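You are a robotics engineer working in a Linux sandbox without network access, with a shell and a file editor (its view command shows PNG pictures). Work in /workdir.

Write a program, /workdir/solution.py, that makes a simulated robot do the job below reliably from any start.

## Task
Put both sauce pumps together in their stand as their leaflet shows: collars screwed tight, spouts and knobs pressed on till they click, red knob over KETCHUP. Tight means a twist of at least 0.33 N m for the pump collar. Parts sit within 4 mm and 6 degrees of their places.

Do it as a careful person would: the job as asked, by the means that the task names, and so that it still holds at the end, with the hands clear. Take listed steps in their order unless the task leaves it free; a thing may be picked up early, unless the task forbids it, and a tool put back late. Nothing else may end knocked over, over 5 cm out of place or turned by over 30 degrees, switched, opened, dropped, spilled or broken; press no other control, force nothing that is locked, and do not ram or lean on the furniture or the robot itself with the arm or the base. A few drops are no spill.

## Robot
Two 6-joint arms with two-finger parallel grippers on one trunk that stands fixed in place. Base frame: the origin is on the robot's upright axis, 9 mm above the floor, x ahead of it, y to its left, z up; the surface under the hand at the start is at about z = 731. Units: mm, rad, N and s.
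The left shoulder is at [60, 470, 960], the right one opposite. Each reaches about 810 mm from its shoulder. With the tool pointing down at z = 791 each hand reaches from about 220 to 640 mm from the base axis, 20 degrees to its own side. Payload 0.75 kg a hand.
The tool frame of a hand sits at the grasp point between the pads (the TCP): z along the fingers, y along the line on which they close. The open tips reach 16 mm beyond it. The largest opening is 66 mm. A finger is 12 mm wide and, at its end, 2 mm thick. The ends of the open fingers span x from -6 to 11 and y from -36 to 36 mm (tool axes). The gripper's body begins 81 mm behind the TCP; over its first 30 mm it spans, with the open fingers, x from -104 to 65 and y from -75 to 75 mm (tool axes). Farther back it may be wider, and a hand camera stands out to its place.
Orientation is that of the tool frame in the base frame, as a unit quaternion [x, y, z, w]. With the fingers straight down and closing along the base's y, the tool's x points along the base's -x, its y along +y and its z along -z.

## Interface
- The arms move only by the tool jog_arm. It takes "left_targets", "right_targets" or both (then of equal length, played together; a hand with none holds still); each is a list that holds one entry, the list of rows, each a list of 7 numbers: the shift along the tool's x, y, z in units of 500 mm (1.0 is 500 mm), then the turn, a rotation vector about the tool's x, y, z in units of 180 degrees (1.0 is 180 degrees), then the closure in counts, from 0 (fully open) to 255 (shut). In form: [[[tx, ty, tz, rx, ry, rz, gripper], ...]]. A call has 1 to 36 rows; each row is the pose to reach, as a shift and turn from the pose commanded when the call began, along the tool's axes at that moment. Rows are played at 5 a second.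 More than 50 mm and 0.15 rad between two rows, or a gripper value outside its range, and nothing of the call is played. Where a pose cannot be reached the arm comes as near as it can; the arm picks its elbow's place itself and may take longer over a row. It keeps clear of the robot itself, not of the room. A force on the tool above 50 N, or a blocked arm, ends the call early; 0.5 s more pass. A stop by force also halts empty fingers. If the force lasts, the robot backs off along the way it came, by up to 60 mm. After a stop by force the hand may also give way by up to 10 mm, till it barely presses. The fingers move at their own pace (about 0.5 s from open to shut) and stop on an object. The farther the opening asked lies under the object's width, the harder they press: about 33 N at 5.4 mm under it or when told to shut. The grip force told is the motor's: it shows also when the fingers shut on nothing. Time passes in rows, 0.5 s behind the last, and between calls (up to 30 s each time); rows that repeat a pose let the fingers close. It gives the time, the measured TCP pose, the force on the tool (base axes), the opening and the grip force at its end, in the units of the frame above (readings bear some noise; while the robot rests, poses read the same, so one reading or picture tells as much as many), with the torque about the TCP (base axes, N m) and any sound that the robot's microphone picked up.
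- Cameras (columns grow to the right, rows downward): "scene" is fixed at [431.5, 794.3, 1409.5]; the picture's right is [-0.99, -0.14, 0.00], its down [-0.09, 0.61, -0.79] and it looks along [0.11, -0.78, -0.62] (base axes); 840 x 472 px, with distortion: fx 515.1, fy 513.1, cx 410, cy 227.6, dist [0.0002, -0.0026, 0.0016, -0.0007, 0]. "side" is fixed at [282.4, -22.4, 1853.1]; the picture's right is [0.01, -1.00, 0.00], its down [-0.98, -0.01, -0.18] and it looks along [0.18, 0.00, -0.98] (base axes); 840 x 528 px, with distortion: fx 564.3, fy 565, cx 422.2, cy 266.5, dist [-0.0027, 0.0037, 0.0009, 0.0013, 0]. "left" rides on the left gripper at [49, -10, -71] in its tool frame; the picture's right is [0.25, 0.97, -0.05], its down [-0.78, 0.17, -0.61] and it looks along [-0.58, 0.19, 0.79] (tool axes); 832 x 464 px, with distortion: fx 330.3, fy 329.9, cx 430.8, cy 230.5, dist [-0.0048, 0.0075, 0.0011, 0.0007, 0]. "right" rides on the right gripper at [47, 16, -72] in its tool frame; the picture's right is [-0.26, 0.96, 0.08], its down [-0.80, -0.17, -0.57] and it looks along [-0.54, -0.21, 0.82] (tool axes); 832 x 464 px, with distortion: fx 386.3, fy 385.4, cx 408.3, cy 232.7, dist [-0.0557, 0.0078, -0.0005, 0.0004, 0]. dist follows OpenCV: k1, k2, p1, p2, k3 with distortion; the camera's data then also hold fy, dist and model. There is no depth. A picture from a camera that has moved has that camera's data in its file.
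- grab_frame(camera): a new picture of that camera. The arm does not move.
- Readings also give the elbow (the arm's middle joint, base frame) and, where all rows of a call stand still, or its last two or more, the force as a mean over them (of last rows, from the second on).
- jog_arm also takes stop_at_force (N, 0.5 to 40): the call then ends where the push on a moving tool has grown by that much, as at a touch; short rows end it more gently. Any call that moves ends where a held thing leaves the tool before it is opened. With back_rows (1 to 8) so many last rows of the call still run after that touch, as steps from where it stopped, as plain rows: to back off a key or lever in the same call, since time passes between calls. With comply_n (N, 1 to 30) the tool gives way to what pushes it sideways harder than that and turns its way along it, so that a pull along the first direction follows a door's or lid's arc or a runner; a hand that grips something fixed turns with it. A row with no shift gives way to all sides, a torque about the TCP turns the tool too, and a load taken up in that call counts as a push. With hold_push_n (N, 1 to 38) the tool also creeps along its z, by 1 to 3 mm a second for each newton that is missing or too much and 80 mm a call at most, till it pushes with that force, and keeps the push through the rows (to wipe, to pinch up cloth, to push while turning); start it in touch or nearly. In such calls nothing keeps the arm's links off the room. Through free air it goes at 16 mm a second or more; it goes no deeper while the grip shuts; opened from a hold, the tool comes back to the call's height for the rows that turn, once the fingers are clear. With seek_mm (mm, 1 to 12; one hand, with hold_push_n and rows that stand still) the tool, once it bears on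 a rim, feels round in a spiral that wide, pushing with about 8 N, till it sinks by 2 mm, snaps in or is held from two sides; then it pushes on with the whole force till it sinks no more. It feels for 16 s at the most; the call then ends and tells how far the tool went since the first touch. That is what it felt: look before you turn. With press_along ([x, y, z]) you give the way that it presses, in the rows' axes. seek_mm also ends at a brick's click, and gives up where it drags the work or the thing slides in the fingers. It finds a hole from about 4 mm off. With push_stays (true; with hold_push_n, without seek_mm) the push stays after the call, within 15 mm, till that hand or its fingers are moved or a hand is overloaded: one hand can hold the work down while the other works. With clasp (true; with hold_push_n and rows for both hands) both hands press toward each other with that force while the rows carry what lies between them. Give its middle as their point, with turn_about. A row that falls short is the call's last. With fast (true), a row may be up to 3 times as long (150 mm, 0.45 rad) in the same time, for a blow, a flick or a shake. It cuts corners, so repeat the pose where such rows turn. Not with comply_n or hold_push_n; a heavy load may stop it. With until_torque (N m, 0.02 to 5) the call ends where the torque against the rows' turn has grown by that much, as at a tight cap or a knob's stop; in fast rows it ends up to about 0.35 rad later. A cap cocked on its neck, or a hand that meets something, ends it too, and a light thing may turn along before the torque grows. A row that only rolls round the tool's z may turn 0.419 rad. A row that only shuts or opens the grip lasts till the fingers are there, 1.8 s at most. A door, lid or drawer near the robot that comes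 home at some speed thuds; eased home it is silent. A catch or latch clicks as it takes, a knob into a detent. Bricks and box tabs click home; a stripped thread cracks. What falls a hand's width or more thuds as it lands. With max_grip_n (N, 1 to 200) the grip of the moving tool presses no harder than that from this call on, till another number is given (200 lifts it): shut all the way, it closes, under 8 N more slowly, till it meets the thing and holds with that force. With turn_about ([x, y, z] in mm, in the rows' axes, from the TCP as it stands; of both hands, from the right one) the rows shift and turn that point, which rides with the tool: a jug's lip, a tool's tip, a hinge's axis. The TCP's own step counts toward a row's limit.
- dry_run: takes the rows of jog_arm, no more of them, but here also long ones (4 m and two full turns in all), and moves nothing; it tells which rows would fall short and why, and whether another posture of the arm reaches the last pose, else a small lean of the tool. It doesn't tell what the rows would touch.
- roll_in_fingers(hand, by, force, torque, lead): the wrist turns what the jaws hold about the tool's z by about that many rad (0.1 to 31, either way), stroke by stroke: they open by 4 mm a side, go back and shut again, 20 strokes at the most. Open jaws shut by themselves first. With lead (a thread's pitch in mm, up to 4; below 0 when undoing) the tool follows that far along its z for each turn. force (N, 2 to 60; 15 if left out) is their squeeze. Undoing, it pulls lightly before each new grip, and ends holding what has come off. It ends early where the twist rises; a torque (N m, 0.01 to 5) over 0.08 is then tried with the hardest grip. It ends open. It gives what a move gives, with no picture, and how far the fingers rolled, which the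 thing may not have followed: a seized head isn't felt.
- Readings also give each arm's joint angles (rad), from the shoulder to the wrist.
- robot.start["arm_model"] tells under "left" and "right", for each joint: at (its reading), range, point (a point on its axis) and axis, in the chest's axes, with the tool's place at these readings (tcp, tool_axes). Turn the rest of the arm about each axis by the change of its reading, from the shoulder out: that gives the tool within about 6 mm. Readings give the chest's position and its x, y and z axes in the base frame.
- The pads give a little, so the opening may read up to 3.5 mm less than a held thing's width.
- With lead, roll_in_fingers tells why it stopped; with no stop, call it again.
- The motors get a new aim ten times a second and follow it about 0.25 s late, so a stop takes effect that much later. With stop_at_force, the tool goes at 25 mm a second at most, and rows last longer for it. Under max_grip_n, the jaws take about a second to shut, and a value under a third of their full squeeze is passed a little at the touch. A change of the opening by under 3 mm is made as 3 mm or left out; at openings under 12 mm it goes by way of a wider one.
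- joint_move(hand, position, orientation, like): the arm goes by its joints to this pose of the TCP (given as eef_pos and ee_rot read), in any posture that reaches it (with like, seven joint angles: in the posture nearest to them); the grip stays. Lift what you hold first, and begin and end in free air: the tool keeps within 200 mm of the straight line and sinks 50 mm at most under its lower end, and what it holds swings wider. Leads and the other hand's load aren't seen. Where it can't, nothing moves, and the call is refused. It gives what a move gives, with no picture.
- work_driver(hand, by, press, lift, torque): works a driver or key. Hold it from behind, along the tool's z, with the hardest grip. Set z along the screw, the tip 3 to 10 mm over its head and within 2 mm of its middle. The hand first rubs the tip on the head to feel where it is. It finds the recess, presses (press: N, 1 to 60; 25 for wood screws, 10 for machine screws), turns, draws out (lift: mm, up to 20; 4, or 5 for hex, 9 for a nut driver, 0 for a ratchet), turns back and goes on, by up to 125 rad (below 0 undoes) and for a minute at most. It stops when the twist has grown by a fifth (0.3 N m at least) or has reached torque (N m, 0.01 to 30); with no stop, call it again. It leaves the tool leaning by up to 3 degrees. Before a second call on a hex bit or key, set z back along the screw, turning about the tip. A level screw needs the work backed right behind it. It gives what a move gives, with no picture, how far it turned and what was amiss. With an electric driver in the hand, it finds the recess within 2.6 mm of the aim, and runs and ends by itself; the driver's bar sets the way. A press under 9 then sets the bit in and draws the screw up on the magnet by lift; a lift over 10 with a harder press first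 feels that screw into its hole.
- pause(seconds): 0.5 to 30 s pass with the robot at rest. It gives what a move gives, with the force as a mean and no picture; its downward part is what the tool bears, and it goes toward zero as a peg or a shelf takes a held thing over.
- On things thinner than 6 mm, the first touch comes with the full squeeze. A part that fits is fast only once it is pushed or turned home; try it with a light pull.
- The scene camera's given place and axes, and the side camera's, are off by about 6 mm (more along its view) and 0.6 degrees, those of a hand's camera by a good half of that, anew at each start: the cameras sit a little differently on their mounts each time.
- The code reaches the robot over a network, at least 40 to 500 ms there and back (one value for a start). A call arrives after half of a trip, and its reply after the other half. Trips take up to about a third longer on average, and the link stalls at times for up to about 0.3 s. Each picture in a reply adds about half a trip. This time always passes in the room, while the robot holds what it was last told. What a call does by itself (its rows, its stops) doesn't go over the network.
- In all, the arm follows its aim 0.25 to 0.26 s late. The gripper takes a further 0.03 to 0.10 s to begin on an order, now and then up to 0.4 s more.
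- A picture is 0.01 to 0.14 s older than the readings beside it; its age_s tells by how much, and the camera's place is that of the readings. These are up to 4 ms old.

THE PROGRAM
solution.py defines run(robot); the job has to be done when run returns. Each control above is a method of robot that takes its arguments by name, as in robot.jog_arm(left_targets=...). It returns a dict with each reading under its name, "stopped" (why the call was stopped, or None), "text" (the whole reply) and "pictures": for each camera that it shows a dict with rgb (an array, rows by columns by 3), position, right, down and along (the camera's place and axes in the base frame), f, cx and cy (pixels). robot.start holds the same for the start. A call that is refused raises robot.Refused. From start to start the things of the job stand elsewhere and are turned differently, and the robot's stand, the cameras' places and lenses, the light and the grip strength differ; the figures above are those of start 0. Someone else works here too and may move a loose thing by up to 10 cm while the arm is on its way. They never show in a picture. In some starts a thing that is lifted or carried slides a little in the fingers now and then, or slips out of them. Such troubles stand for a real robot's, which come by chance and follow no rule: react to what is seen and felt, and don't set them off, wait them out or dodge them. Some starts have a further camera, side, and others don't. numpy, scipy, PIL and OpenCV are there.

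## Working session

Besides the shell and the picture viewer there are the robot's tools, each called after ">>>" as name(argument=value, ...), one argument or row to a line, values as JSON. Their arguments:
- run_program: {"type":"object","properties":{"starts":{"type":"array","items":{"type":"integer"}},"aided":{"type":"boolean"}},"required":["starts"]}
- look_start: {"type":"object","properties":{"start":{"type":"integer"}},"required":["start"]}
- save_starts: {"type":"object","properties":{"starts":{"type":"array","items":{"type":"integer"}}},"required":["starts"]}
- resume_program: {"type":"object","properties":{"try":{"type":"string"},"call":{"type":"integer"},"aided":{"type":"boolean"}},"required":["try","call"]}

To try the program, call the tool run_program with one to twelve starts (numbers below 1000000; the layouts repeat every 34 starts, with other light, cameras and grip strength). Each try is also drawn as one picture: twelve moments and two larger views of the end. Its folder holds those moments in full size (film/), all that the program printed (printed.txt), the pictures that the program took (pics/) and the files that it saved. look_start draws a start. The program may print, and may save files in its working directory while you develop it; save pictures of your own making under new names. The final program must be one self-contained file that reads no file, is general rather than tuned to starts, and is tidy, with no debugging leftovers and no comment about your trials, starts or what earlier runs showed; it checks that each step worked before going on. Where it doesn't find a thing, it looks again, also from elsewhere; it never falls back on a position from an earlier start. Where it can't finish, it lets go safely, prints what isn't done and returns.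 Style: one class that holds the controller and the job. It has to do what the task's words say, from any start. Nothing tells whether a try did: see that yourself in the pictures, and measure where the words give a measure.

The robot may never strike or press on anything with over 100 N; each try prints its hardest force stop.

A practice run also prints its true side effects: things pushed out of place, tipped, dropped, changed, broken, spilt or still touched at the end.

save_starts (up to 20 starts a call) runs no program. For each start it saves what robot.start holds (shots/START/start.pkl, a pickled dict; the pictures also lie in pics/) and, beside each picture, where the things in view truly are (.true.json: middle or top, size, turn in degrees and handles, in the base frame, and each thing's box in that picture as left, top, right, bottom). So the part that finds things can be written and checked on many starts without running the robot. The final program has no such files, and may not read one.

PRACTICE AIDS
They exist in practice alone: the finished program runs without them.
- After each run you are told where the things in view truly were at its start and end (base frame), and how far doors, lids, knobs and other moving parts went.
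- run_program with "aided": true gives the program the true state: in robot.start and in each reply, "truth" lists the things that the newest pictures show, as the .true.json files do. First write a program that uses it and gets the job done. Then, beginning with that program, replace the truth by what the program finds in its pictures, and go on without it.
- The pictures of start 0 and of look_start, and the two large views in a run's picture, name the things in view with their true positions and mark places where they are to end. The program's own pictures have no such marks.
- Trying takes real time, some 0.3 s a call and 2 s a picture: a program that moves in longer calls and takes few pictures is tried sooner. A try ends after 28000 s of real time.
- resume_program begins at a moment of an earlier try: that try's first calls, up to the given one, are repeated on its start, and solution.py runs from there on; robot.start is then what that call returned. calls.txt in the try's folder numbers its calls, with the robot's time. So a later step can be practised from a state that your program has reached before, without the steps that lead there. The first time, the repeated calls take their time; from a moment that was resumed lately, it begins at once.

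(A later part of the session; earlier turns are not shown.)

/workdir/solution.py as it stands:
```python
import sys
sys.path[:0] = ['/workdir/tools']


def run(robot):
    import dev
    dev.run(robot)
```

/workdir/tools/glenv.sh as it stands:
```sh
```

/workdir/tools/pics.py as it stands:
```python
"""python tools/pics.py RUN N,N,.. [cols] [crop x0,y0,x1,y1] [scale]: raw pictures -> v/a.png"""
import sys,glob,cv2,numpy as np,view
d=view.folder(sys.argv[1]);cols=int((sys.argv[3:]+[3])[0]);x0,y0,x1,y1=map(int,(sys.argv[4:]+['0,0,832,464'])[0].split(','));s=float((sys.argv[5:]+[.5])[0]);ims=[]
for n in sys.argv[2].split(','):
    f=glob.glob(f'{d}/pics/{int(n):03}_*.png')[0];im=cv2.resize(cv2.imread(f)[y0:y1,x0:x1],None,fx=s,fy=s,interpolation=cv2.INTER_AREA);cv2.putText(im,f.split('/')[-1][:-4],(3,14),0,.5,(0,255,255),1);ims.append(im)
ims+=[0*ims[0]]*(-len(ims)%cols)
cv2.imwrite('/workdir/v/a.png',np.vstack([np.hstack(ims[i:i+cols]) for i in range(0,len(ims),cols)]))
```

```bash
cd /workdir && sed -n 1960,2345p solution.py
```

```text
        for arm, (tips, *_) in itertools.product(self.arms, grips((0, 0, 15), 0, tilts=range(20, 91, 5), beyond=10, play=0)):
            grip = stretched(tips, self.scale) @ pose(at=-TIPS)
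            azimuths = np.arctan2(*(axis[:3, 3] - arm.shoulder)[1::-1]) + np.arange(70, -71, -4) * DEG
            tools = axis @ pose(about(Z, azimuths)) @ grip
            q, margin = self.reach(arm, tools, BENT)
            room = self.room(shifted(tools, -4 * Z), hand_balls(58 * self.scale), self.obstacles(collar), 9).min(0)
            ends = np.flatnonzero(np.diff(np.r_[False, (margin > .02) & (q[:, 4] > .27) & (room > 2), False]))
            found += [(b - a + q[a:b, 4].min(), Record(arm=arm, grip=grip, first=azimuths[a], last=azimuths[b - 1]))
                      for a, b in ends.reshape(-1, 2) if b - a > 4]
        if not found:
            raise RuntimeError("the collar cannot be reached")
        return max(found, key=lambda swing: swing[0])[1]

    def screw(self, collar):
        """Turns a collar down, stroke by stroke, until it is tight.

        It is run down with so light a grip that the fingers slide at the thread's end, before the stand would turn along.
        When it resists or sinks no more, the full grip turns it by small steps and the twist is read after each.
        The hand bears down all the while, as the lid lies loose on its jar.
        """
        swing, pivot, lid = self.widest_swing(collar), self.pose_of(collar)[:3, 3], collar.parent
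        arm, first, last, berth = swing.arm, swing.first, swing.last, self.berth(lid.kind, lid.bay)

        def tool_at(azimuth):
            return pose(about(Z, azimuth), pivot) @ swing.grip

        def height():
            return collar.T[2, 3] - collar.kind.seat[2]

        def shut(squeeze):
            if arm.opening:
                self.drive(arm, [self.angles(arm)])
                arm.squeeze = squeeze
                self.open_to(arm, 0)

        def sweep(start, end, squeeze=0):
            tools = tool_at(start + (end - start) * eased(abs(end - start) / .115))
            if squeeze:
                shut(squeeze)
                sunk = min((self.pose_of(arm.tool) - tools[0])[2, 3], 0)
                self.drive(arm, self.trace(arm, shifted(tools, sunk * Z)), -.3 * min(squeeze, 20) * Z)
            else:
                arm.opening, arm.squeeze = 58 * self.scale, FULL_SQUEEZE
                self.drive(arm, self.trace(arm, tools))
            return arm.moment[2]

        def wrench(start):
            twists = []
            while start > last and len(twists) < 12:
                twists.append(sweep(start, start - 2.5 * DEG, FULL_SQUEEZE))
                start -= 2.5 * DEG
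                runs_free = len(twists) > 2 and max(twists[-4:]) < .22
                if runs_free or twists[-1] > VERY_TIGHT or sum(twist > TIGHT for twist in twists) > 3:
                    break
            return start, max(twists) > VERY_TIGHT or sum(twist > TIGHT for twist in twists) > 1

        def put_lid_back():
            move = self.over(berth) @ inverse(self.pose_of(lid))
            pivot[:], start = self.pose_of(collar)[:3, 3], np.clip(middle - heading(move) / 2, last, first)
            sweep(first, start)
            shut(FULL_SQUEEZE)
            tool, lid.T = move @ self.pose_of(arm.tool), berth.T
            self.loosen(lid, (2, 2, 3, 2, 2, 3))
            self.close_in(arm, shifted(tool, (lid.kind.mouth + 2) * Z), 1.3, 5)
            self.wiggle(arm, shifted(tool, -4 * Z))
            self.open_to(arm, 58 * self.scale)
            self.keep_track(lid, arm.hand)
            pivot[:] = self.pose_of(collar)[:3, 3]
            sweep(start + heading(move), first)

        arm.opening, arm.jaws = 58 * self.scale, np.array([[58, 48.6]])
        middle = np.clip(np.arctan2(*(pivot - arm.shoulder)[1::-1]), last + 15 * DEG, first - 10 * DEG)
        self.make_room(arm, self.reach(arm, tool_at(np.linspace(first, last, 5)), BENT)[0])
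        self.travel(arm, self.reach(arm, backed(tool_at(middle), 30), BENT)[0])
        self.look(arm.hand)
        pivot, azimuth, turned, heights, stalled, tight = self.pose_of(collar)[:3, 3], middle, 0, {}, False, False
        self.close_in(arm, tool_at(middle), 1.3)
        while turned < 10 * np.pi and not tight:
            heights[turned] = height()
            if height() < 2.2:
                first, last = min(first, middle + 36 * DEG), max(last, middle - 30 * DEG)
            sweep(azimuth, first)
            if lid.fit is not None and lid.fit < PLAIN:
                self.keep_track(lid, arm.hand)
            if self.pose_in(berth, lid) is None:
                put_lid_back()
            twist = sweep(first, last, 24 if stalled else 20 if height() > 4 else 12)
            azimuth, turned = last, turned + first - last
            strain = twist + norm(gap(tool_at(last), self.pose_of(arm.tool))[3:5]) / 30
            self.stir(lid)
            self.loosen(collar, (1, 1, 0, .5, .5, 1.2))
            self.look(arm.hand)
            pivot[2] = self.pose_of(collar)[2, 3]
            stalled = any(turned - then > 2.5 and was - height() < .45 for then, was in heights.items())
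            if height() < 3 and (stalled or strain > .17 + .06 * height()):
                sweep(last, middle + 10 * DEG)
                azimuth, tight = wrench(middle + 10 * DEG)
        self.withdraw(arm)
        self.loosen(self.stand, (0, 0, 2, 3, 3, 0), .5)
        self.loosen(collar, (1.5, 1.5, 0, .7, .7, 2))
        self.check_seat(collar, arm.hand)
        collar.home = tight and height() < 3 and self.pose_in(berth, lid) is not None

    def choose(self, berth):
        """The loose part for a berth: one that already lies on it, else the one on its side, or the knob in its colour.

        A ball or spring that was lost right over the barrel and shows nowhere has fallen in.
        """
        def distance(part):
            return norm((self.pose_of(part) - self.over(berth))[:2, 3])

        def merit(part):
            if berth.kind.name == "knob":
                return (part.red if part.known else .3) * berth.bay * self.ketchup
            return part.known, distance(part) < 50, part.T[1, 3] * berth.bay

        parts = self.loose(berth.kind.name)
        for part in parts:
            if not part.known:
                may_be_in = berth.kind.name in HIDDEN and distance(part) < 12
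                if not self.seek(part) and may_be_in:
                    part.T, part.known = self.in_frame(self.mat, self.over(berth)), True
        part = max(parts, key=merit)
        if not part.known or any(other.picks and not other.known for other in parts):
            raise RuntimeError(f"the {berth.kind.name} is not to be seen")
        return part

    def neighbour(self, part, poses, within):
        """The other loose part that comes nearest to a part at some poses, if within so many mm."""
        others = [other for other in self.parts[1:] if other.parent is self.mat and other.known and other is not part
                  and other.misses < 2 and other.picks < 5]
        gaps = [self.clearance(part, poses, [(other.shape, self.pose_of(other), self.scale)], within) for other in others]
        return others[np.argmin(gaps)] if min(gaps, default=within) < within else None

    def in_the_way(self, part, berth):
        return self.neighbour(part, np.array([self.over(berth, height) for height in (0, berth.kind.mouth)]), 8)

    def hindrance(self, part, goals, cost):
        """A loose part, if any, without which it costs far less to take a part to one of some poses."""
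        other = self.neighbour(part, np.r_[self.pose_of(part)[None], goals[:1]], 70)
        if not other:
            return None
        other.known = False
        found = other if self.plan(part, goals, 6).cost < min(cost - 15, 60) else self.hindrance(part, goals, cost)
        other.known = True
        return found

    def nudge(self, part, points, ways):
        """Pushes a part with the shut fingers by the first of some ways, each through a point, that a hand can go."""
        azimuth, tilt, roll, rise = np.mgrid[-120:121:20, 10:51:8, -90:91:20, 0:4:3.5].reshape(4, -1)
        leans = pose(tool_axes(azimuth * DEG, tilt * DEG) @ about(Z, roll * DEG), np.outer(rise, Z)) @ pose(at=-TIPS)
        shut = np.zeros((len(leans), 2))
        for point, way in zip(points, ways * [1, 1, 0]):
            short = np.full(len(leans), 150.)
            for _ in range(15):
                tools = shifted(leans, point - np.outer(short, unit(way)))
                room = self.room(tools, hand_balls(0), [(part.shape, self.pose_of(part), self.scale)], 30).min(0)
                short -= room - 2
            way = way + 2 * unit(way)
            costs = ([self.strain(arm, tools, 35) for arm in self.arms] + np.where(short > 0, short / 2 + rise, np.inf)
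                     + self.crowding(tools, shut, self.obstacles(), lenient=True)
                     + self.crowding(shifted(tools, way), shut, self.obstacles(part)))
            if np.isfinite(costs.min()):
                hand, number = np.unravel_index(costs.argmin(), costs.shape)
                self.push_along(self.arms[hand], self.approach(self.arms[hand], part, tools[number], shut[:1]), way)
                part.known = False
                return True
        return False

    def push_along(self, arm, tool, way):
        """Moves the tool on against a light load, but not against a jam, and then draws it back."""
        lag = np.zeros(3)
        for share in np.linspace(0, 1, int(norm(way) / 15) + 2)[1:].repeat(2):
            if norm(lag) < 10:
                lag = self.glide(arm, shifted(tool, share * way + lag), 3)[3:]
        self.glide(arm, backed(shifted(self.pose_of(arm.tool), -3 * unit(way)), 42))

    def edge_in(self, part):
        """Nudges a grate that lies on the rim of its pan toward its place, first by its sides and then by its ends.

        If it is hooked over a wall, or if that has not helped, it is pushed out lengthwise so that a hand can take its end.
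        """
        home = self.in_world(self.seated["pan", 0], pose(at=part.kind.seat))
        W = nearest_like(part.kind, self.pose_of(part), home)
        faces, aside = np.array([X, X, -X, -X, Y, -Y]), np.outer([45, -45, 45, -45, 0, 0], Y)
        points, outward = (faces * (21.5, 94.5, 0) + aside + 11 * Z) * self.scale, faces @ W[:3, :3].T
        out = (apply(W - home, (points + aside) * [1, 1, 0]) * outward * [1, 1, 0]).sum(1)
        urge = np.r_[out[:4] + 99 * (out[:4] > 2.5), out[4:] * (out[:4].max() < 6)]
        if part.misses > 5 or abs(out[:2].mean()) > 5:
            urge, out = np.repeat([0, 9], [4, 2]) * (-38 < out) * (out < 0), out + 50
        worst = [k for k in np.argsort(-urge) if urge[k] > 1.5]
        return self.nudge(part, apply(W, points[worst]), -outward[worst] * out[worst, None])

    def shove(self, part):
        """Nudges a part that no grip can take toward more room, and rather toward the robot and away from the stand."""
        W, length = self.pose_of(part), 20 + part.kind.shape.radius / 3
        ways = about(Z, np.arange(12) * 30 * DEG) @ self.mat.T[:3, 0]
        things = [thing for thing in self.obstacles(part) if thing[0] != "ground"]
        room = [sum(self.clearance(part, shifted(W, share * length * way + 4 * Z)[None], things, 40)
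                    for share in (.3, .6, 1, 2)) for way in ways]
        wish = 10 * (unit((W - self.mat.T)[:3, 3]) - X)
        best = np.argsort(self.random.normal(0, min(10 * part.misses - 18, 40), len(ways)) - ways @ wish - room)[:7]
        return self.nudge(part, [apply(W, part.kind.shape.middle)] * len(best), ways[best] * length)

    def take(self, part, goals):
        """Picks a part up with the grip that suits its way to one of some poses, or else what hinders that."""
        part.picks, part.misses = part.picks + 1, part.misses + 1
        plan, tipped = self.plan(part, goals, 2 + 2 * part.picks), None
        other = plan.cost > 30 and self.hindrance(part, goals, plan.cost)
        if other:
            return self.take(other, self.spots(other))
        if not np.isfinite(plan.cost) and part.T[2, 2] < .6:
            tipped = self.spots(part, tipped=True)
            plan = self.plan(part, tipped, 99)
        on_pan = part.shape == "grate" and part.T[2, 2] > .9 and (np.abs(part.T[:2, 3] - TRAY_X * X[:2]) < (18, 90)).all()
        if plan.cost > 18 and on_pan and ("pan", 0) in self.seated and self.edge_in(part):
            return None
        if (part.misses % 5 == 0 or part.misses > 1 and not np.isfinite(plan.cost)) and self.shove(part):
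            return None
        if not np.isfinite(plan.cost):
            part.known = False
            raise RuntimeError(f"the {part.kind.name} cannot be reached")
        plan.arm.spots = tipped if plan.spot is None else plan.spot[None]
        widths = part.kind.holds.jaws[:, 1]
        part.shunned += (part.misses > 1) * 3 * ((widths == widths[plan.grip]) + self.random.random(len(widths)))
        self.pick(plan.arm, part, plan.grip)
        part.misses, part.missed, part.shunned = 0, [], 0

    def fetch(self, berth):
        """Picks up the part for a berth, unless it turns out to lie there; first, what lies in the way."""
        part, kind = self.choose(berth), berth.kind
        T, self.wanted = self.pose_in(berth, part), part
        if T is not None:
            part.home = kind.proud < 3
            return self.seat(part, berth, T)
        for other in self.parts[1:]:
            if self.troubled and other.doubted and other.bay is None and other is not part:
                self.seek(other)
        self.troubled = False
        other = self.in_the_way(part, berth) or part.misses > 2 and self.neighbour(part, self.pose_of(part)[None], 35)
        return self.take(other, self.spots(other)) if other else self.take(part, self.over(berth, kind.drop)[None])

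    def loose(self, name):
        return [part for part in self.parts if part.shape == name and part.bay is None]

    def free_ball(self):
        """One step toward getting a ball out from behind the stand, where no hand reaches; tells whether none is there.

        It is nudged along with the foot of a barrel, which can be done only until the lids are on.
        """
        arm = max(self.arms, key=lambda arm: bool(arm.held))
        for part in self.loose("ball") + self.loose("barrel"):
            if not part.known:
                self.persist(3, self.seek, part)
        ball = next((ball for ball in self.loose("ball") if ball.known and ball.T[0, 3] > 55 and abs(ball.T[1, 3]) < 128), None)
        if arm.held and (not ball or arm.held.shape != "barrel" or arm.spots is not None or arm.tries > 2):
            arm.tries += 1
            return self.set_down(arm, self.spots(arm.held) if arm.spots is None or arm.tries > 2 else arm.spots)
        if not ball:
            return True
        way = unit((np.array([85, np.copysign(170, ball.T[1, 3]), 0]) - ball.T[:3, 3]) * [1, 1, 0])
        start, end = (self.in_world(self.mat, pose(at=np.maximum(ball.T[:3, 3] + by * way, (78, -999, 5.5)))) for by in (-32, 5))
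        if not arm.held:
            barrel = min(self.loose("barrel"), key=lambda part: (part.misses, norm(part.T[:3, 3] - ball.T[:3, 3])))
            return self.take(barrel, start[None])
        arm.tries += 1
        place, postures = self.carry(arm, start[None], 45)
        cameras = self.onlookers(arm, self.pose_of(ball)[:3, 3] + 8 * Z, postures, 40)
        self.check_held(arm, *cameras)
        tool = nearest_like(arm.held.kind, place, self.pose_of(arm.held)) @ inverse(arm.held.T)
        self.close_in(arm, tool, 1.5, 7)
        self.glide(arm, shifted(tool, (end - start)[:3, 3]), 2.5)
        self.glide(arm, shifted(tool, 45 * Z))
        arm.tries = 0
        self.look(*self.cameras)
        self.find(ball, self.views[-len(self.cameras):])
        return False

    def advance(self, berth):
        """One step toward having a part home in a berth, from the state that things are in; tells whether it is home."""
        kind, key = berth.kind, (berth.kind.name, berth.bay)
        part, place = self.seated.get(key), self.over(berth, kind.mouth)[:3, 3]
        arm = min(self.arms, key=lambda arm: (not arm.held, norm(place - arm.shoulder)))
        if arm.held:
            arm.tries += 1
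            if arm.tries > 2 or arm.held is not self.wanted or self.in_the_way(arm.held, berth):
                self.set_down(arm, self.spots(arm.held))
            elif arm.spots is None:
                self.insert(arm, berth)
            else:
                self.set_down(arm, arm.spots)
        elif not part:
            self.fetch(berth)
        elif kind.name == "collar":
            self.screw(part)
        elif kind.pushes and not part.clicked:
            self.push_home(part)
        elif self.watch(arm, place, rise=50):
            self.check_seat(part, arm.hand)
        return key in self.seated and self.seated[key].home

    def leave(self):
        """Lays down what the hands still hold and takes them clear."""
        for arm in self.arms:
            if arm.held:
                self.set_down(arm, self.spots(arm.held))
            self.park(arm)
        return True

    def persist(self, times, step, *arguments):
        """Repeats a step until it tells that it is done, clearing up after each trouble, unless the same one keeps coming."""
        troubles, met = (RuntimeError, ValueError, IndexError, self.robot.Refused), []
        for _ in range(times):
            try:
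                if step(*arguments):
                    return True
            except troubles as trouble:
                print("Trouble:", str(trouble)[:80])
                with contextlib.suppress(*troubles):
                    self.recover()
                met.append(str(trouble))
                if met.count(met[-1]) > 9:
                    break
        return False

    def steps(self):
        """The kinds of part and their bays, in the leaflet's order."""
        return [(kind, bay) for kind in KINDS.values() for bay in sorted(kind.bays, key=lambda bay: bay * self.mat.T[1, 3])]

    def put_in(self, kind, bay):
        if kind.name == "lid" and len(self.loose("lid")) == 2:
            self.persist(24, self.free_ball)
        return self.persist(30, self.advance, self.berth(kind, bay))

    def run(self):
        ready = self.persist(4, self.survey)
        left = list(itertools.dropwhile(lambda step: ready and self.put_in(*step), self.steps()))
        if ready and not self.persist(4, self.leave):
            print("The hands could not be taken clear.")
        print("Not done: " + ", ".join(kind.name for kind, _ in left) if left else "Both pumps are put together.")

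def run(robot):
    PumpAssembly(robot).run()


WEIGHTS = """
{Wp48S^xk9=GL@E0stWa8~^|S5YJf5;f7%E{r~`Wh`aI08?;jZ3!NMtjA>rV#1;a(XNA%U%?Sa~3!wyVH_z}lN=bMU8twP3m3C1!=Oi>W7{aRCu|S!ZY|2y!
L4pePUy4&ETbDJc*$#uVt(x2?HvU1rL64S04W@i_wr*PNI<|^4z`=E&YAtj}>!4a@7(P!1lYwi2`F~8%=mNR^WbzV3*R?-j^;;ZcE4AQ$jKR53q!zcd)enUF
9l2fL@XKY$kHS#1<R^rj{LOnBxYe0PIrqT3<vegRY_u;Jfoc|l*VdLo?O6+Lm=O^}BL=TtUu+-8iPvo)MYNNzZ3~lNan2w{G8Alz_}0X|fUz{DKHd@hE$t=t
-_s&a8r0n=(ygpSuXFBNjzM$7v3_|q=gD$4p>=juxoFlusy(yRAYLh~z}bSYPbC4TNdGmAardXB&C^5?d72s@3&L;&9Q%jED{U748*!B{<V9z;k|d8Dl%aJM
{VWJN+ZB&{`P8V}rP0`0aFhb;=xNzu(n-`Z%~F8`g@*7D1>jt|iIaJ>SJds=)a~YioB<jTWe5iVbW2Riod;iyl!b+)Y1+_G1Jty*g6YlqsbVf+?(Z{*onQvx
JTov|5WWEXwsd$FS|$?tqk~Qu*c&B${|UARkpgtDWI#5;n*a%bPGl)EabG_V-~DgSZskLLA-O5ALC+cbB$y}AgIq>@T01pPN7W{wc*Wq%UGx6oGG3e=^>czz
F&<wYOxD?uI<x0NWW$ded6BI+ui<ADpEBX9JpEJ{Rudf@@?f;uNc-Y992%kyC+a5IJxNrILtpO<S)G;u2+o9I>x$j$55tFQ@o7noZO`6P+2E;%AhxeIgTXp9
i-~`vTCF{LYq|loUs|x!n|1G)kX_j{Kmq`K+Jg~C=yr?=FhU%G8dM$=os_iJn8Y^c(D`_C^?f?-bl8Z^f^~qY7_>Nt97t~P1x*-tZb{b$AXJ&JfK67`zeo&!
*G^0=k2u;LxCsZDZREXC*yq*_VjjCb+Y~YPLrV^l4Y|J)#>o|92A^s}Q4d9Qqy#iBqknwYbw@<;>q$GSIm&Ks==@_g?bc6TUMm|joMe#V)I3QOX@xb+Uqmjl
(fX1~H83$&uW`oF891uRg1<M3YjSv+2|q8r1ek&NC4I;d@qoSIFra4j0PC&6a0r;<{Zt+6qvvoSr(UBuVOaZ?w1ZW=LdGWXvtaqfbET%E+|XVq)Id0)6I;J?
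h}#hn7}#{JXH@d?RPQ{dUH^gWsX8>=KQK}y23xw`#{zABNOsVQF+{c_I?P(DwEQDPgN-9XdJ$=aZ77cqF><$%$ht4Vw?Uh%9c_&D9%!zjdGV!lbt`!ThSFA7
@4tPODc(_On!V4%DeBY4N7D|co{brFz3DO_^T9NOzl!3QQ5uG~PV%#UAt4;AStGOr5aA&}-<x61Q+h+Rhv3oa0~Y-^_?gUH(@d8M)EzH2R{@lP`>&Ogd5Lza
P%52C3-c<)Fe4|k(gY-0St2g!DAIlVEfw06A?{6$5y%$BRFph&zLORj{&s(_adw8CcORH47m>JTtu>=f$@xTF0X`;R)fTL&(q9M6&<_nmapU0AeE>;qqvYy;
uL?tF+Qr+pZXVFe_5MLk2$azkb^9R*Nmav=tPGuSQedd!>%-d0r2A8nw9zX7>Y^7k!sblsxau*b=?jEvnY3*Qe4GqMOsSF@zIF~_Qu4-og_%C}@_f7Y|7x;W
uoU$9+(*3sf3+pc&N_bW(M2joMv09XUQem6pj>2tq-&YP+Js;T{$liliW~NfP6qBw%Z+nuT;`h{cZ@wp^lt|ZY>6xzl-qm-$;z|uUHCr@&sV%+4LM67-c!zV
Ptg_G<o@;No#;WB!u6?@qxxKE4&l0BZ#+b=FV5Qg+wem$W|Qc`oBO$Q9s1Omk9^c`eO;J2;173~hx&A{5~h!gwFV+w`BZuM$}wZkijnTj2S?j*mpj=XdHkyN
JR-bPV|lwSz6sXDeaL4>?EQHnBns`gQKdw;3%qur2%h+u-#0k*4~r;H8Si9Xtr95o$kDtn;SOm);n<x)ThF~l{dH8cMMG?G??y%=vKkVe1c;sGg?^_srYwfP
UvvUiw>3a7ej=E8>3=n-lFnVAO4&EC?K}awX#wr?c@3i*>;KanJjt&YO%UYp&^GOth$QB#a6@!AL+SC^-jnD&qJ?v>V9dB*Px-AIgT_DGbBb)VmHFT!#A`Ch
>zF!G^S0m;D;M}i<%TktxuNhR%#o%1zV};fH%e58MQ3fg?V5m92>H(t!`4)h=<Y+4+4bs8EvsSs!Hj~BQH+(^QPfT{KuO1$oIOTpKgz8Q59<5zqrgVAPLi3x
{)ja4>v+Q<-ii`r)_4>g8;pZF>*vtlQ}E@pGWPk`9iM!-k_K(^+sXmVX@3t;^(T|QCU4(x>$mIehoZaggn_B`T=yvlmZFFUjdte^Fk%=~wMWm64Fs1*+YTru
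(i*JBsnCEAx%HI;gV<f)#e1Ue@+|U8tSXOkGc+lT&BO#Wucnl#*zLkO=yPXTfr3e!8QzPY(2KG124PkGBX|36msxzITn(2J7aK$$FP8-4T9}O8x*-(OnDkx~
y2^=@y96||`K>7t5fkr9CxAP6N88Z-|LWl?m3mdsgnx1GO_$Q#(t|DRVE@AJ*VQwQox^XIxeDcTdMYbX<aKP?->BJMG-kTY#w2;*2Pw(1d{c)0VC>f0POB|H
fHv&JAs{=VWdVCrtJZn9>9Aa<!l-69o)XT_yQ2w=#CEI?z}UVLs$S9d;UB8Y&C_XQxP1r_x;G5gvQ|9w1xy^Y-_hmcM#mIqy!$j8Z(Sgin&LmoA4m~}r5I$+
MQiig`eU|g5lT^>M}tZmzxDqEUVyG2+*9y`u$@XJ1{3Jbrq_;ZLBpBMgLJ|qE#k7Asoln>l7k`n_46)@7a^|HI*4-yk`$dtFVhTr(WM;X6Q+d|L94%a5H|ln
i|Z*YERW*&s)w#)XpJOD<?-eh1*k;0*$~b_!%LUO)oDEPWE#l??yB!%m+!_s^U1%pExErdOr%G&{=lc(swr6;%!W2l?*lN%Y}RG8tEACg90EZGRyCK(S#M`5
o?qW;ejR^)jFAtqtU{T)tC9C3=L6T0{D47$Z3;~;`i7^s{;gCfH~WkXWaQ@p4$kq>{<1X4bUp6x()`o2PY*m_$_~>(G?d0TH*E~oJFiUoTWS05bY+c`!ebWM
rF&77`R};paAJ5r>0A(cWZ!liSK)T4d#*%f|Mb|!(BfpHDnnelSA&m8BjoZ3$QbjLYmk#VZ7G)+`MQhiu!*2%C%_+{(=Ws8#&1L9O?OP!`jKgdGOcA%*y48C
mMsWfos<7H#IoW*sn|u<fV|vi{8{F?N)ri<rC%b!YZCj(+jjoZqx#4aKf-+BHLGv?Ca^4nN{o2i=wx0NB&m2%k$`tKJV;r6*iOW}m~yKayWy%Bn||nOt2bg6
SV|hXwOpH%G40QjIU|(K!!6&)&P112lEZcTvBWftFoOZTG8u}fAV-n~yDt>ufA*vCrn`o7cp+Bz6<ybbfpv??YrZzQJh63-Y7j8L<<*KD`Q)1Uvn+XI1dySh
r+jOi%r{air?DW2Ur0PuwG4QqW!MTNB=UD`q9O;4BGDRhfMcbMl}wIIux2MPE@`5ECLF;V2xD3OiZLvs6@rRCZW&2l;6T%T$C9KtZwesdt@k>N=g>YOeYX;K
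1x;eMi{SEHFp>ZN7^9M~htnuAuo2NgcEOWIW)z5><Q&C$2IrLEu4<<I_l~i>uvOo*B=yAD7|_dq?MlL1=_L=D=ufrn$t>s1AL^@lEU4(72UIKMdtHy-A?j|E
VpPB{nN_5yUCwEfRn98k-bS-+3U4gHvXf#<C`7ZQ5hi1qq|!LdmnLuC3L5<fL%zYehF3t6_c+Z2(mT?=(TR+#0qiD+X*@lP0K*zx(6eVEytZQ;qd(4E2u5h}
OY{@gVi2Gtb`OWx(CV|BHZcVNdPC8^*M0cqf3Hq?vDn86Nbcb{s;dWgPGmtTV1?m9n)~Jru*);u5{wq9d)V}n(Wu?Hl^GoeQC=Ypd|2nRsN1bQV;{>+;}!FM
lOT_~u>B!j`31V(>8TnmLjF!dawxgDH}HvJ<wq`e7ZJbwxiIrdhm-+o^cY#9@cLgT(&M|cA|H=UX(-BZLZ>5m4)YT7t&4+Ph1wYvcifL3o5P}u%xSI5{dZ}_
u%!4+1!*fLXRjPB!5F9gU@0*f`x9yR4`mz571jAzzb-1T!1H}xYD@S@58P<${MF}}<;T-UQPiN4e0-p_jf$Q4<GQgQGDPJ`k__&}{o4zxC#)5VqC9L;TY=$B
Wv2VUR0zG8h)>)%g*r^JrsCPP*VLm=FFpfFDC5M^Nsm1FUT8R+$hXnOtn$G)(MaWcES#Iijek2zbhpBc?QKbYoz+DmdsV+}Xi9B4nc;?yY*a2_<Mi=meB94r
ZnnL4=bM<##+*+I-Lt^@OLb!*(2(4mGut-#hGaD&14tHMo$Oip-=wA6LnXN<?iXsIICkuyoFhFLn}Ctv52KfH29z&MHe8B=<sYlqYLJoeU+#8%4>*gQkRbLN
zIT8S+B3(Qz#cSkKPib&JhLQ;<~xVpw?#G3{GvKwvjpMF>(2`h1X(Q}LQ$r5K9P$a5hoE)Ey5!95AJBe&*l-2*UE<YtEgllDz8#&Ue6{1ZFIYdv;y~2vWca;
t~)Dbemf9}*EHD^Ex72P8K-j6dAhbGV3FVqBMdjbn_=L4IS(Os@B%-Gu0oj;*2O!qr8V!67}|W{&b8Mq`MmIZdXjmAus)Vw(dKw!8=*B<`sZrj-aCw}&qR76
V7)>PTAC37v-u*P>hwLg@s>E(VDJz*@3^;MO)D5@&Mj@(u6Z|bz5e;nN>OAdMScbfP-+mN&TK*C-=+h-UGKjc+5k7mCYF(e@Q|DmYY*`<<jJmdnZ?+TG9~jb
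```

```bash
cd /workdir && . tools/env.sh; python tools/pics.py 044_402 442,446,457,463,476,486,501,511,519,528,539,550,556,562,569,576,581 4 0,0,832,464 .5; cat runs/044_402/printed.txt | head -60; cat tools/rebuild.py | head -60
```

```text
"""rebuild(run) -> controller surveyed from the pictures of a run that has no logs (needs save_starts)"""
from dev import *;import view
def picture(d,n):
    f=glob.glob(f'{d}/pics/{n:03}_*.png')[0];return f.split('_')[-1][:-4],dict(json.load(open(f[:-3]+'json')),rgb=cv2.imread(f)[...,::-1].copy())
class Replay:
    Refused=KeyError
    def __init__(s,d):s.d=d;s.start=pickle.load(open(f'/workdir/shots/{d.split("_start")[1]}/start.pkl','rb'));s.queue=sorted(int(f.split('/')[-1].split('_')[0]) for f in glob.glob(d+'/pics/*.png') if '/000_' not in f)
    def say(s,*a):pass
    def grab_frame(s,camera):
        name,p=picture(s.d,s.queue.pop(0));assert name==camera,(name,camera);return dict(pictures={name:p})
def look(c,*ns):c.robot.queue=list(ns);c.moves+=1;return c.look(*[picture(c.robot.d,n)[0] for n in ns])
def rebuild(run):
    d=view.folder(run);R=Replay(d)
    if os.path.exists(d+'/rebuilt.pkl'):return load(d+'/rebuilt.pkl',R)
    c=PumpAssembly(R);c.watch=lambda *a,**k:True;c.survey();del c.watch;save(c,d+'/rebuilt.pkl');return c
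def build_up(c,until):
    for kind,bay in c.steps():
        if kind.name==until:break
        b=c.berth(kind,bay);p=c.loose(kind.name)[0];c.seat(p,b,b.T);p.home=True;c.loosen(p,(.5,.5,2,1,1,.5))cat: runs/044_402/printed.txt: No such file or directory
```

View /workdir/v/a.png

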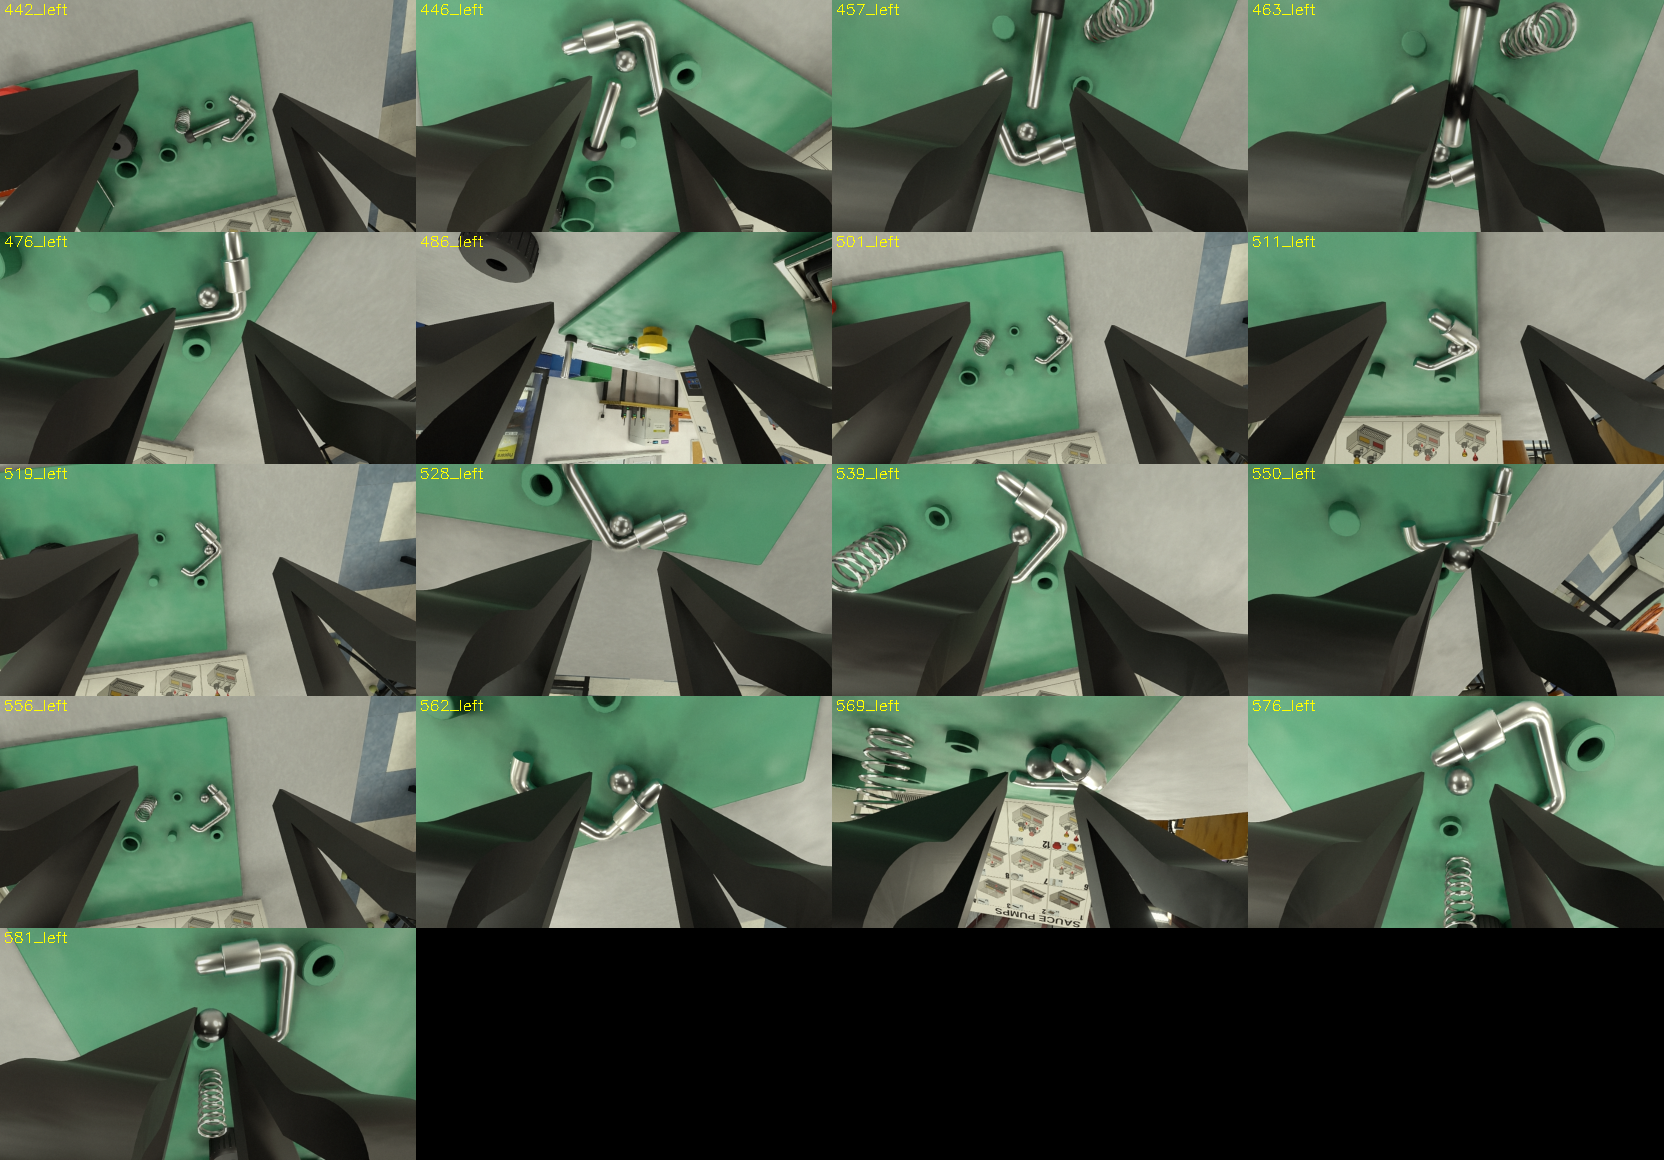

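```bash
cd /workdir && . tools/env.sh; ls runs | tail -30; d=$(ls -d runs/044*411); ls $d; wc -l $d/calls.txt; tail -5 $d/calls.txt | cut -c1-400; cat $d/printed.txt; cat tools/stub.py; cat tools/dev.py
```

```text
040_start331
041_start149
041_start266
041_start294
041_start298
042_start294
042_start340
042_start343
042_start344
042_start347
042_start349
042_start351
042_start352
042_start358
042_start360
042_start372
042_start373
043_start340
044_start400
044_start401
044_start402
044_start403
044_start404
044_start405
044_start406
044_start407
044_start408
044_start409
044_start410
044_start411
calls.txt
film
film.png
pics
printed.txt
rebuilt.pkl
solution.py
1058 runs/044_start411/calls.txt
1054 2088.3 s jog_arm
1055 2089.7 s jog_arm
1056 2091.2 s jog_arm
1057 2093.2 s jog_arm
1058 2097.3 s jog_arm
Trouble: the left arm was stopped in row 6 (left hand): the held thing left the tool; the
Trouble: the right arm was stopped in row 7 (right hand): the held thing left the tool; t
Trouble: the jar cannot be reached
Trouble: the jar has moved
Trouble: the lid has moved
Trouble: something lies in the way of the lid
Trouble: the way to the knob is blocked
Trouble: the way to the knob is blocked
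Trouble: the way to the knob is blocked
Trouble: the way to the knob is blocked
Trouble: the way to the knob is blocked
Trouble: the way to the knob is blocked
Trouble: the way to the knob is blocked
Trouble: the way to the knob is blocked
Trouble: the way to the knob is blocked
Trouble: the way to the knob is blocked
Not done: knob, knob, spout, spout
import sys
sys.path[:0] = ['/workdir/tools']


def run(robot):
    import dev
    dev.run(robot)
"""Development wrapper: logs calls, looks and states. Options in /workdir/dev.json."""
import sys,os,json,pickle,gzip,time,glob,traceback,shutil,functools,numpy as np
sys.path[:0]=['/workdir/build']
import sol
from sol import *
np.set_printoptions(precision=1,suppress=True,linewidth=170)
def desc(T):z=T[:3,2];return f'{T[:3,3]} t{np.degrees(np.arccos(np.clip(-z[2],-1,1))):.0f} a{np.degrees(np.arctan2(z[1],z[0])):.0f}'
def pdesc(T):return f'{T[:3,3]} tilt {np.degrees(np.arccos(np.clip(T[2,2],-1,1))):.1f} yaw {np.degrees(heading(T)):.1f}'
def short(v):
    if isinstance(v,Record):
        if hasattr(v,'hand'):return v.hand
        if hasattr(v,'kind'):return f'{v.kind.name}#{getattr(v,"number",v.bay)}'
        if hasattr(v,'name'):return v.name
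        if hasattr(v,'number'):return str(v.shape)
        return '{'+' '.join(f'{k}={short(x)}' for k,x in vars(v).items())+'}'
    if isinstance(v,np.ndarray):return desc(v) if v.shape==(4,4) else str(v) if v.size<8 else f'arr{v.shape}'
    if isinstance(v,(tuple,list)):return '('+','.join(short(x) for x in v[:6])+')'
    if isinstance(v,dict):return ','.join(map(str,v))
    if isinstance(v,float):return f'{v:.2f}'
    return str(v)
def save(c,path):
    d={k:v for k,v in vars(c).items() if k not in('robot','net')}
    d['views']=[Record(**{**vars(v),'depth':None}) for v in c.views]
    with gzip.open(path,'wb',1) as f:pickle.dump(d,f)
def load(path,robot=None,cls=None):
    c=object.__new__(cls or PumpAssembly);vars(c).update(pickle.load(gzip.open(path)));c.robot=robot;c.net=sol.load_net()
    if not hasattr(c,'mat'):
        c.mat,c.stand=c.frames[:2];c.mat.shape,c.stand.shape='mat','stand';c.stand.T=np.eye(4);c.landmarks.pop(1);c.stand.kind,c.stand.bay,c.stand.fit=STAND,None,None;c.parts.insert(0,c.stand);c.surveyed=True;c.clicks=0
        for p in c.seated.values():
            if p.parent is c.mat:p.parent=c.stand
            if p.kind.name in('ball','spring'):p.T=pose(at=KINDS[p.kind.name].seat)
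        for a in c.arms:a.squeeze=200;a.last_opening=a.opening
    if not hasattr(c,'moves'):
        c.moves=0
        for v in c.views:v.moves=-1
    for v in c.views:v.depth=np.broadcast_to(1e4,v.labels.shape)
    for a in c.arms:
        if hasattr(a,"release"):a.jaws=np.array([[a.release[0],getattr(a,"grasp",0)]])
    if not hasattr(c,'balances'):c.balances={n:np.eye(3) for n in c.cameras}
    if not hasattr(c,'troubled'):c.troubled=False;c.wanted=c.arms[0].held or c.arms[1].held
    for p in c.parts:
        if not hasattr(p,"flat"):p.flat=True
        if not hasattr(p,"clicked"):p.clicked=False
        if not hasattr(p,"shunned"):p.shunned=0
        if not hasattr(p,"missed"):p.missed=[]
        if not hasattr(p,"red"):p.red=.3
        if not hasattr(p,'misses'):p.misses=0;p.doubted=False
        p.kind=KINDS.get(p.kind.name,STAND)
        if not hasattr(p,'home'):p.home=p.bay is not None;p.picks=p.turned=p.clicks=0
    return c
class Logged:
    def __init__(s,robot,n=0):s.r=robot;s.start=robot.start;s.n=n;s.t=robot.start.get('time',0);s.f=open('trace.txt','w',1);s.depth=0;s.log=open('calls.pkl','wb');s.looks=open('looks.pkl','wb');s.pic={};s.truth=None;s.mark=n;s.began=time.time();s.fits={}
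    def say(s,*a):print(f'{s.n:4} {s.t:6.1f} '+' '*s.depth,*a,file=s.f)
    c=None;plan=None
    def drop(s,k):
        """opens the fingers during a carry, once for each entry of OPT drops"""
        arm=next((a for a in (s.c.arms if s.c else []) if a.held and a.hand+'_targets' in k),None)
        if not arm or arm.opening or arm.held.shape not in OPT.get('drops',[]):return False
        if s.plan is None or s.plan[0] is not arm.held:s.plan=[arm.held,np.random.randint(*OPT.get('rows',(4,42)))]
        rows=k[arm.hand+'_targets'][0];at=s.plan[1];s.plan[1]-=len(rows)
        if at>=len(rows) or at>29:return False
        at=max(at,0);rows=(rows+rows[-1:]*3)[:at+3];g=int(max(255-255*(arm.width+12)/66,0))
        k[arm.hand+'_targets']=[rows[:at]+[r[:6]+[g] for r in rows[at:]]+rows[-1:]*4];OPT['drops'].remove(arm.held.shape);s.plan=None;return True
    def __getattr__(s,name):
        def call(**k):
            if s.n-s.mark>OPT.get('patience',130) or time.time()-s.began>60*OPT.get('minutes',70):raise SystemExit('dev limit')
            fake=name=='jog_arm' and s.drop(k)
            try:r=getattr(s.r,name)(**k)
            except s.r.Refused as e:s.say('REFUSED',name,e);raise
            if fake:r['stopped']='stopped: TEST DROP';s.mark=s.n
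            s.n+=1;s.t=r.get('time',s.t)
            for cam in r.get('pictures') or {}:s.pic[cam]=s.n
            if r.get('truth'):s.truth=r['truth']
            pickle.dump((s.n,name,k,{a:b for a,b in r.items() if a!='pictures'}),s.log);s.log.flush()
            ex=[l for l in r['text'].split('\n') if 'ound' in l and 'round' not in l or 'heard' in l or 'microph' in l]
            if r.get('stopped') or ex:s.say('!!',r.get('stopped'),*ex)
            return r
        return s.r.Refused if name=='Refused' else call
QUIET=set('''gauge keep_track surround set_upright clearance unexplained scatter look_from get_clear loose blur neighbour in_the_way take onlookers point_ahead scale add_part listen add_frame loosen size angles base_of pose_of in_world in_frame hang twists belief believe in_sight fit take_in look ground guesses lay note_pose note play drive reach
 cruise trace room obstacles load apart routes grips_of crowding strain holds spots berth over stir check_grip grips_well advance check_held make_room run pictures persist steps seat pose_in fetch lower_in'''.split())
class Dev(PumpAssembly):
    def steps(c):return [(k,b) for k,b in super().steps() if not((k.name,b) in c.seated and c.seated[k.name,b].home) and k.name not in OPT.get('skip',[]) and b*OPT.get('bay',0)>=0]
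    def persist(c,times,step,*a):return True if step==c.survey and c.surveyed else super().persist(times,step,*a)
    def onlookers(c,arm,*a):
        r=super().onlookers(arm,*a);m=[x for x in OPT.get('miss',[]) if arm.held and x[0]==arm.held.shape]
        if m:
            OPT['miss'].remove(m[0]);W=c.pose_of(arm.held);x=m[0][1:];c.check_held(arm,*r);c.close_in(arm,nudged(W,np.r_[0,0,x[3]*DEG,c.mat.T[:3,:3]@x[:3]])@inverse(arm.held.T))
            c.open_to(arm,arm.width+12);c.robot.pause(seconds=.5);c.open_to(arm,0);c.robot.mark=c.robot.n;raise RuntimeError('TEST MISS')
        return r
    def take_in(c,pictures,*a,**k):
        t=time.process_time();r=super().take_in(pictures,*a,**k);R=c.robot
        frames=[(f.shape,c.pose_of(f),c.size(f),getattr(f,'fit',None),f.number,bool(f.parent and f.parent.arm)) for f in c.frames if f.shape and f.known]
        for name,v in zip(pictures,c.views[-len(pictures):]):
            pickle.dump(dict(n=R.pic.get(name,0),name=name,pic={k:x for k,x in pictures[name].items() if k!='rgb'},labels=cv2.imencode('.png',v.labels)[1],C=c.pose_of(v.camera),frames=frames,truth=R.truth,
                             offsets=c.offsets,tools={a.hand:(c.pose_of(a.tool),float(a.width),c.angles(a)) for a in c.arms}),R.looks)
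        R.looks.flush();R.fits={p.number:p.fit for p in c.parts};R.say('look',*pictures,f'stand {r:.2f}',' '.join(f'{p.kind.name[:3]}{p.number}:{p.fit:.2f}' for p in c.parts if p.fit is not None and (p.fit<.6 or p.parent.arm or p is getattr(c,'focus',None))),f'({time.process_time()-t:.1f}s)',
                              *[f'held {pdesc(c.pose_of(a.held))}' for a in c.arms if a.held]);return r
def traced(name):
    f=getattr(PumpAssembly,name)
    def g(c,*a,**k):
        R=c.robot
        if name in OPT.get('keep',['put_in','insert','screw','seek','set_down','pick','push_home','recover']):
            vs=c.views;c.views=[Record(**{**vars(v),'rgb':None}) for v in vs] if c.seated else vs;save(c,f'state_{R.n:04}_{name}.pkl');c.views=vs
        if name=='approach':c.focus=a[1]
        if name in('put_in','screw','push_home'):
            R.mark=R.n;R.say('real',round((time.time()-R.began)/60,1))
            if name=='put_in' and a[0].name==OPT.get('until'):raise SystemExit('dev end')
        leaf=name in('glide','open_to','travel','hop','find','plan','choose','redness','inspect')
        if not leaf and name!='close_in':R.say(name,*map(short,a),*[f'{x}={short(y)}' for x,y in k.items()])
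        R.depth+=1;t=time.process_time()
        try:r=f(c,*a,**k)
        except Exception as e:R.say('xx',name,repr(e)[:200]);raise
        finally:R.depth-=1
        t=time.process_time()-t;t=f'({t:.1f}s)' if t>.3 else ''
        if name=='glide':e=gap(a[1],c.pose_of(a[0].tool));R.say(name,a[0].hand,desc(a[1]),'err',e[3:],np.degrees(e[:3]),'F',a[0].force,'Mz',a[0].moment[2],'w',a[0].width,*map(short,k.values()))
        elif name=='open_to':R.say(name,a[0].hand,short(float(a[1])),'->',a[0].width)
        elif name in('travel','hop'):R.say(name,a[0].hand,desc(c.pose_of(a[0].tool)),'err',gap(links(a[0].shoulder,a[1])[3],c.base_of(a[0].tool))[3:] if a[1:] else '',t)
        elif name=='find':R.say(name,short(a[0]),f'{a[0].fit:.2f}',pdesc(c.pose_of(a[0])),t)
        elif name=='inspect':
            if a[0].fit is not None and a[0].fit!=R.fits.get(a[0].number):R.say('refit',short(a[0]),f'{a[0].fit:.2f}',pdesc(c.pose_of(a[0])),t)
        elif leaf:R.say(name,*map(short,a),'->',short(r),t)
        elif r is not None and name not in('carry',) and not(name in('close_in','watch') and r):R.say(' ->',short(r))
        return r
    return g
OPT=json.load(open('/workdir/dev.json')) if os.path.exists('/workdir/dev.json') else {}
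if '_start' in os.getcwd():OPT.update(OPT.get('per',{}).get(os.getcwd().split('_start')[1].split('_')[0],{}))
for n,f in vars(PumpAssembly).items():
    if callable(f) and n not in QUIET and n not in OPT.get('quiet',[]) and not n.startswith('_') and not isinstance(f,staticmethod):setattr(Dev,n,traced(n))
def run(robot):
    t0=time.process_time();open('code.py.txt','w').write(open('/workdir/build/sol.py').read().split('\nWEIGHTS = ')[0])
    if robot.start.get('time',0)>0:
        here=os.getcwd().split('_start')[1].split('_')[0]
        path=[p for p in OPT['states'] if p.split('_start')[1].split('/')[0].split('_')[0]==here][0];R=Logged(robot,int(path.split('state_')[1][:4]));c=load('/workdir/runs/'+path,R,Dev)
    else:R=Logged(robot);c=Dev(R)
    R.c=c
    try:
        if OPT.get('script'):exec(open('/workdir/'+OPT['script']).read(),{**globals(),'c':c,'R':R})
        else:c.run()
    except SystemExit as e:R.say(e);print(e)
    except Exception:R.say(traceback.format_exc());print(traceback.format_exc()[-400:])
    save(c,f'state_{R.n:04}_end.pkl');print(f'calls {R.n} time {R.t:.0f} cpu {time.process_time()-t0:.0f} seated {len(c.seated)}')
```

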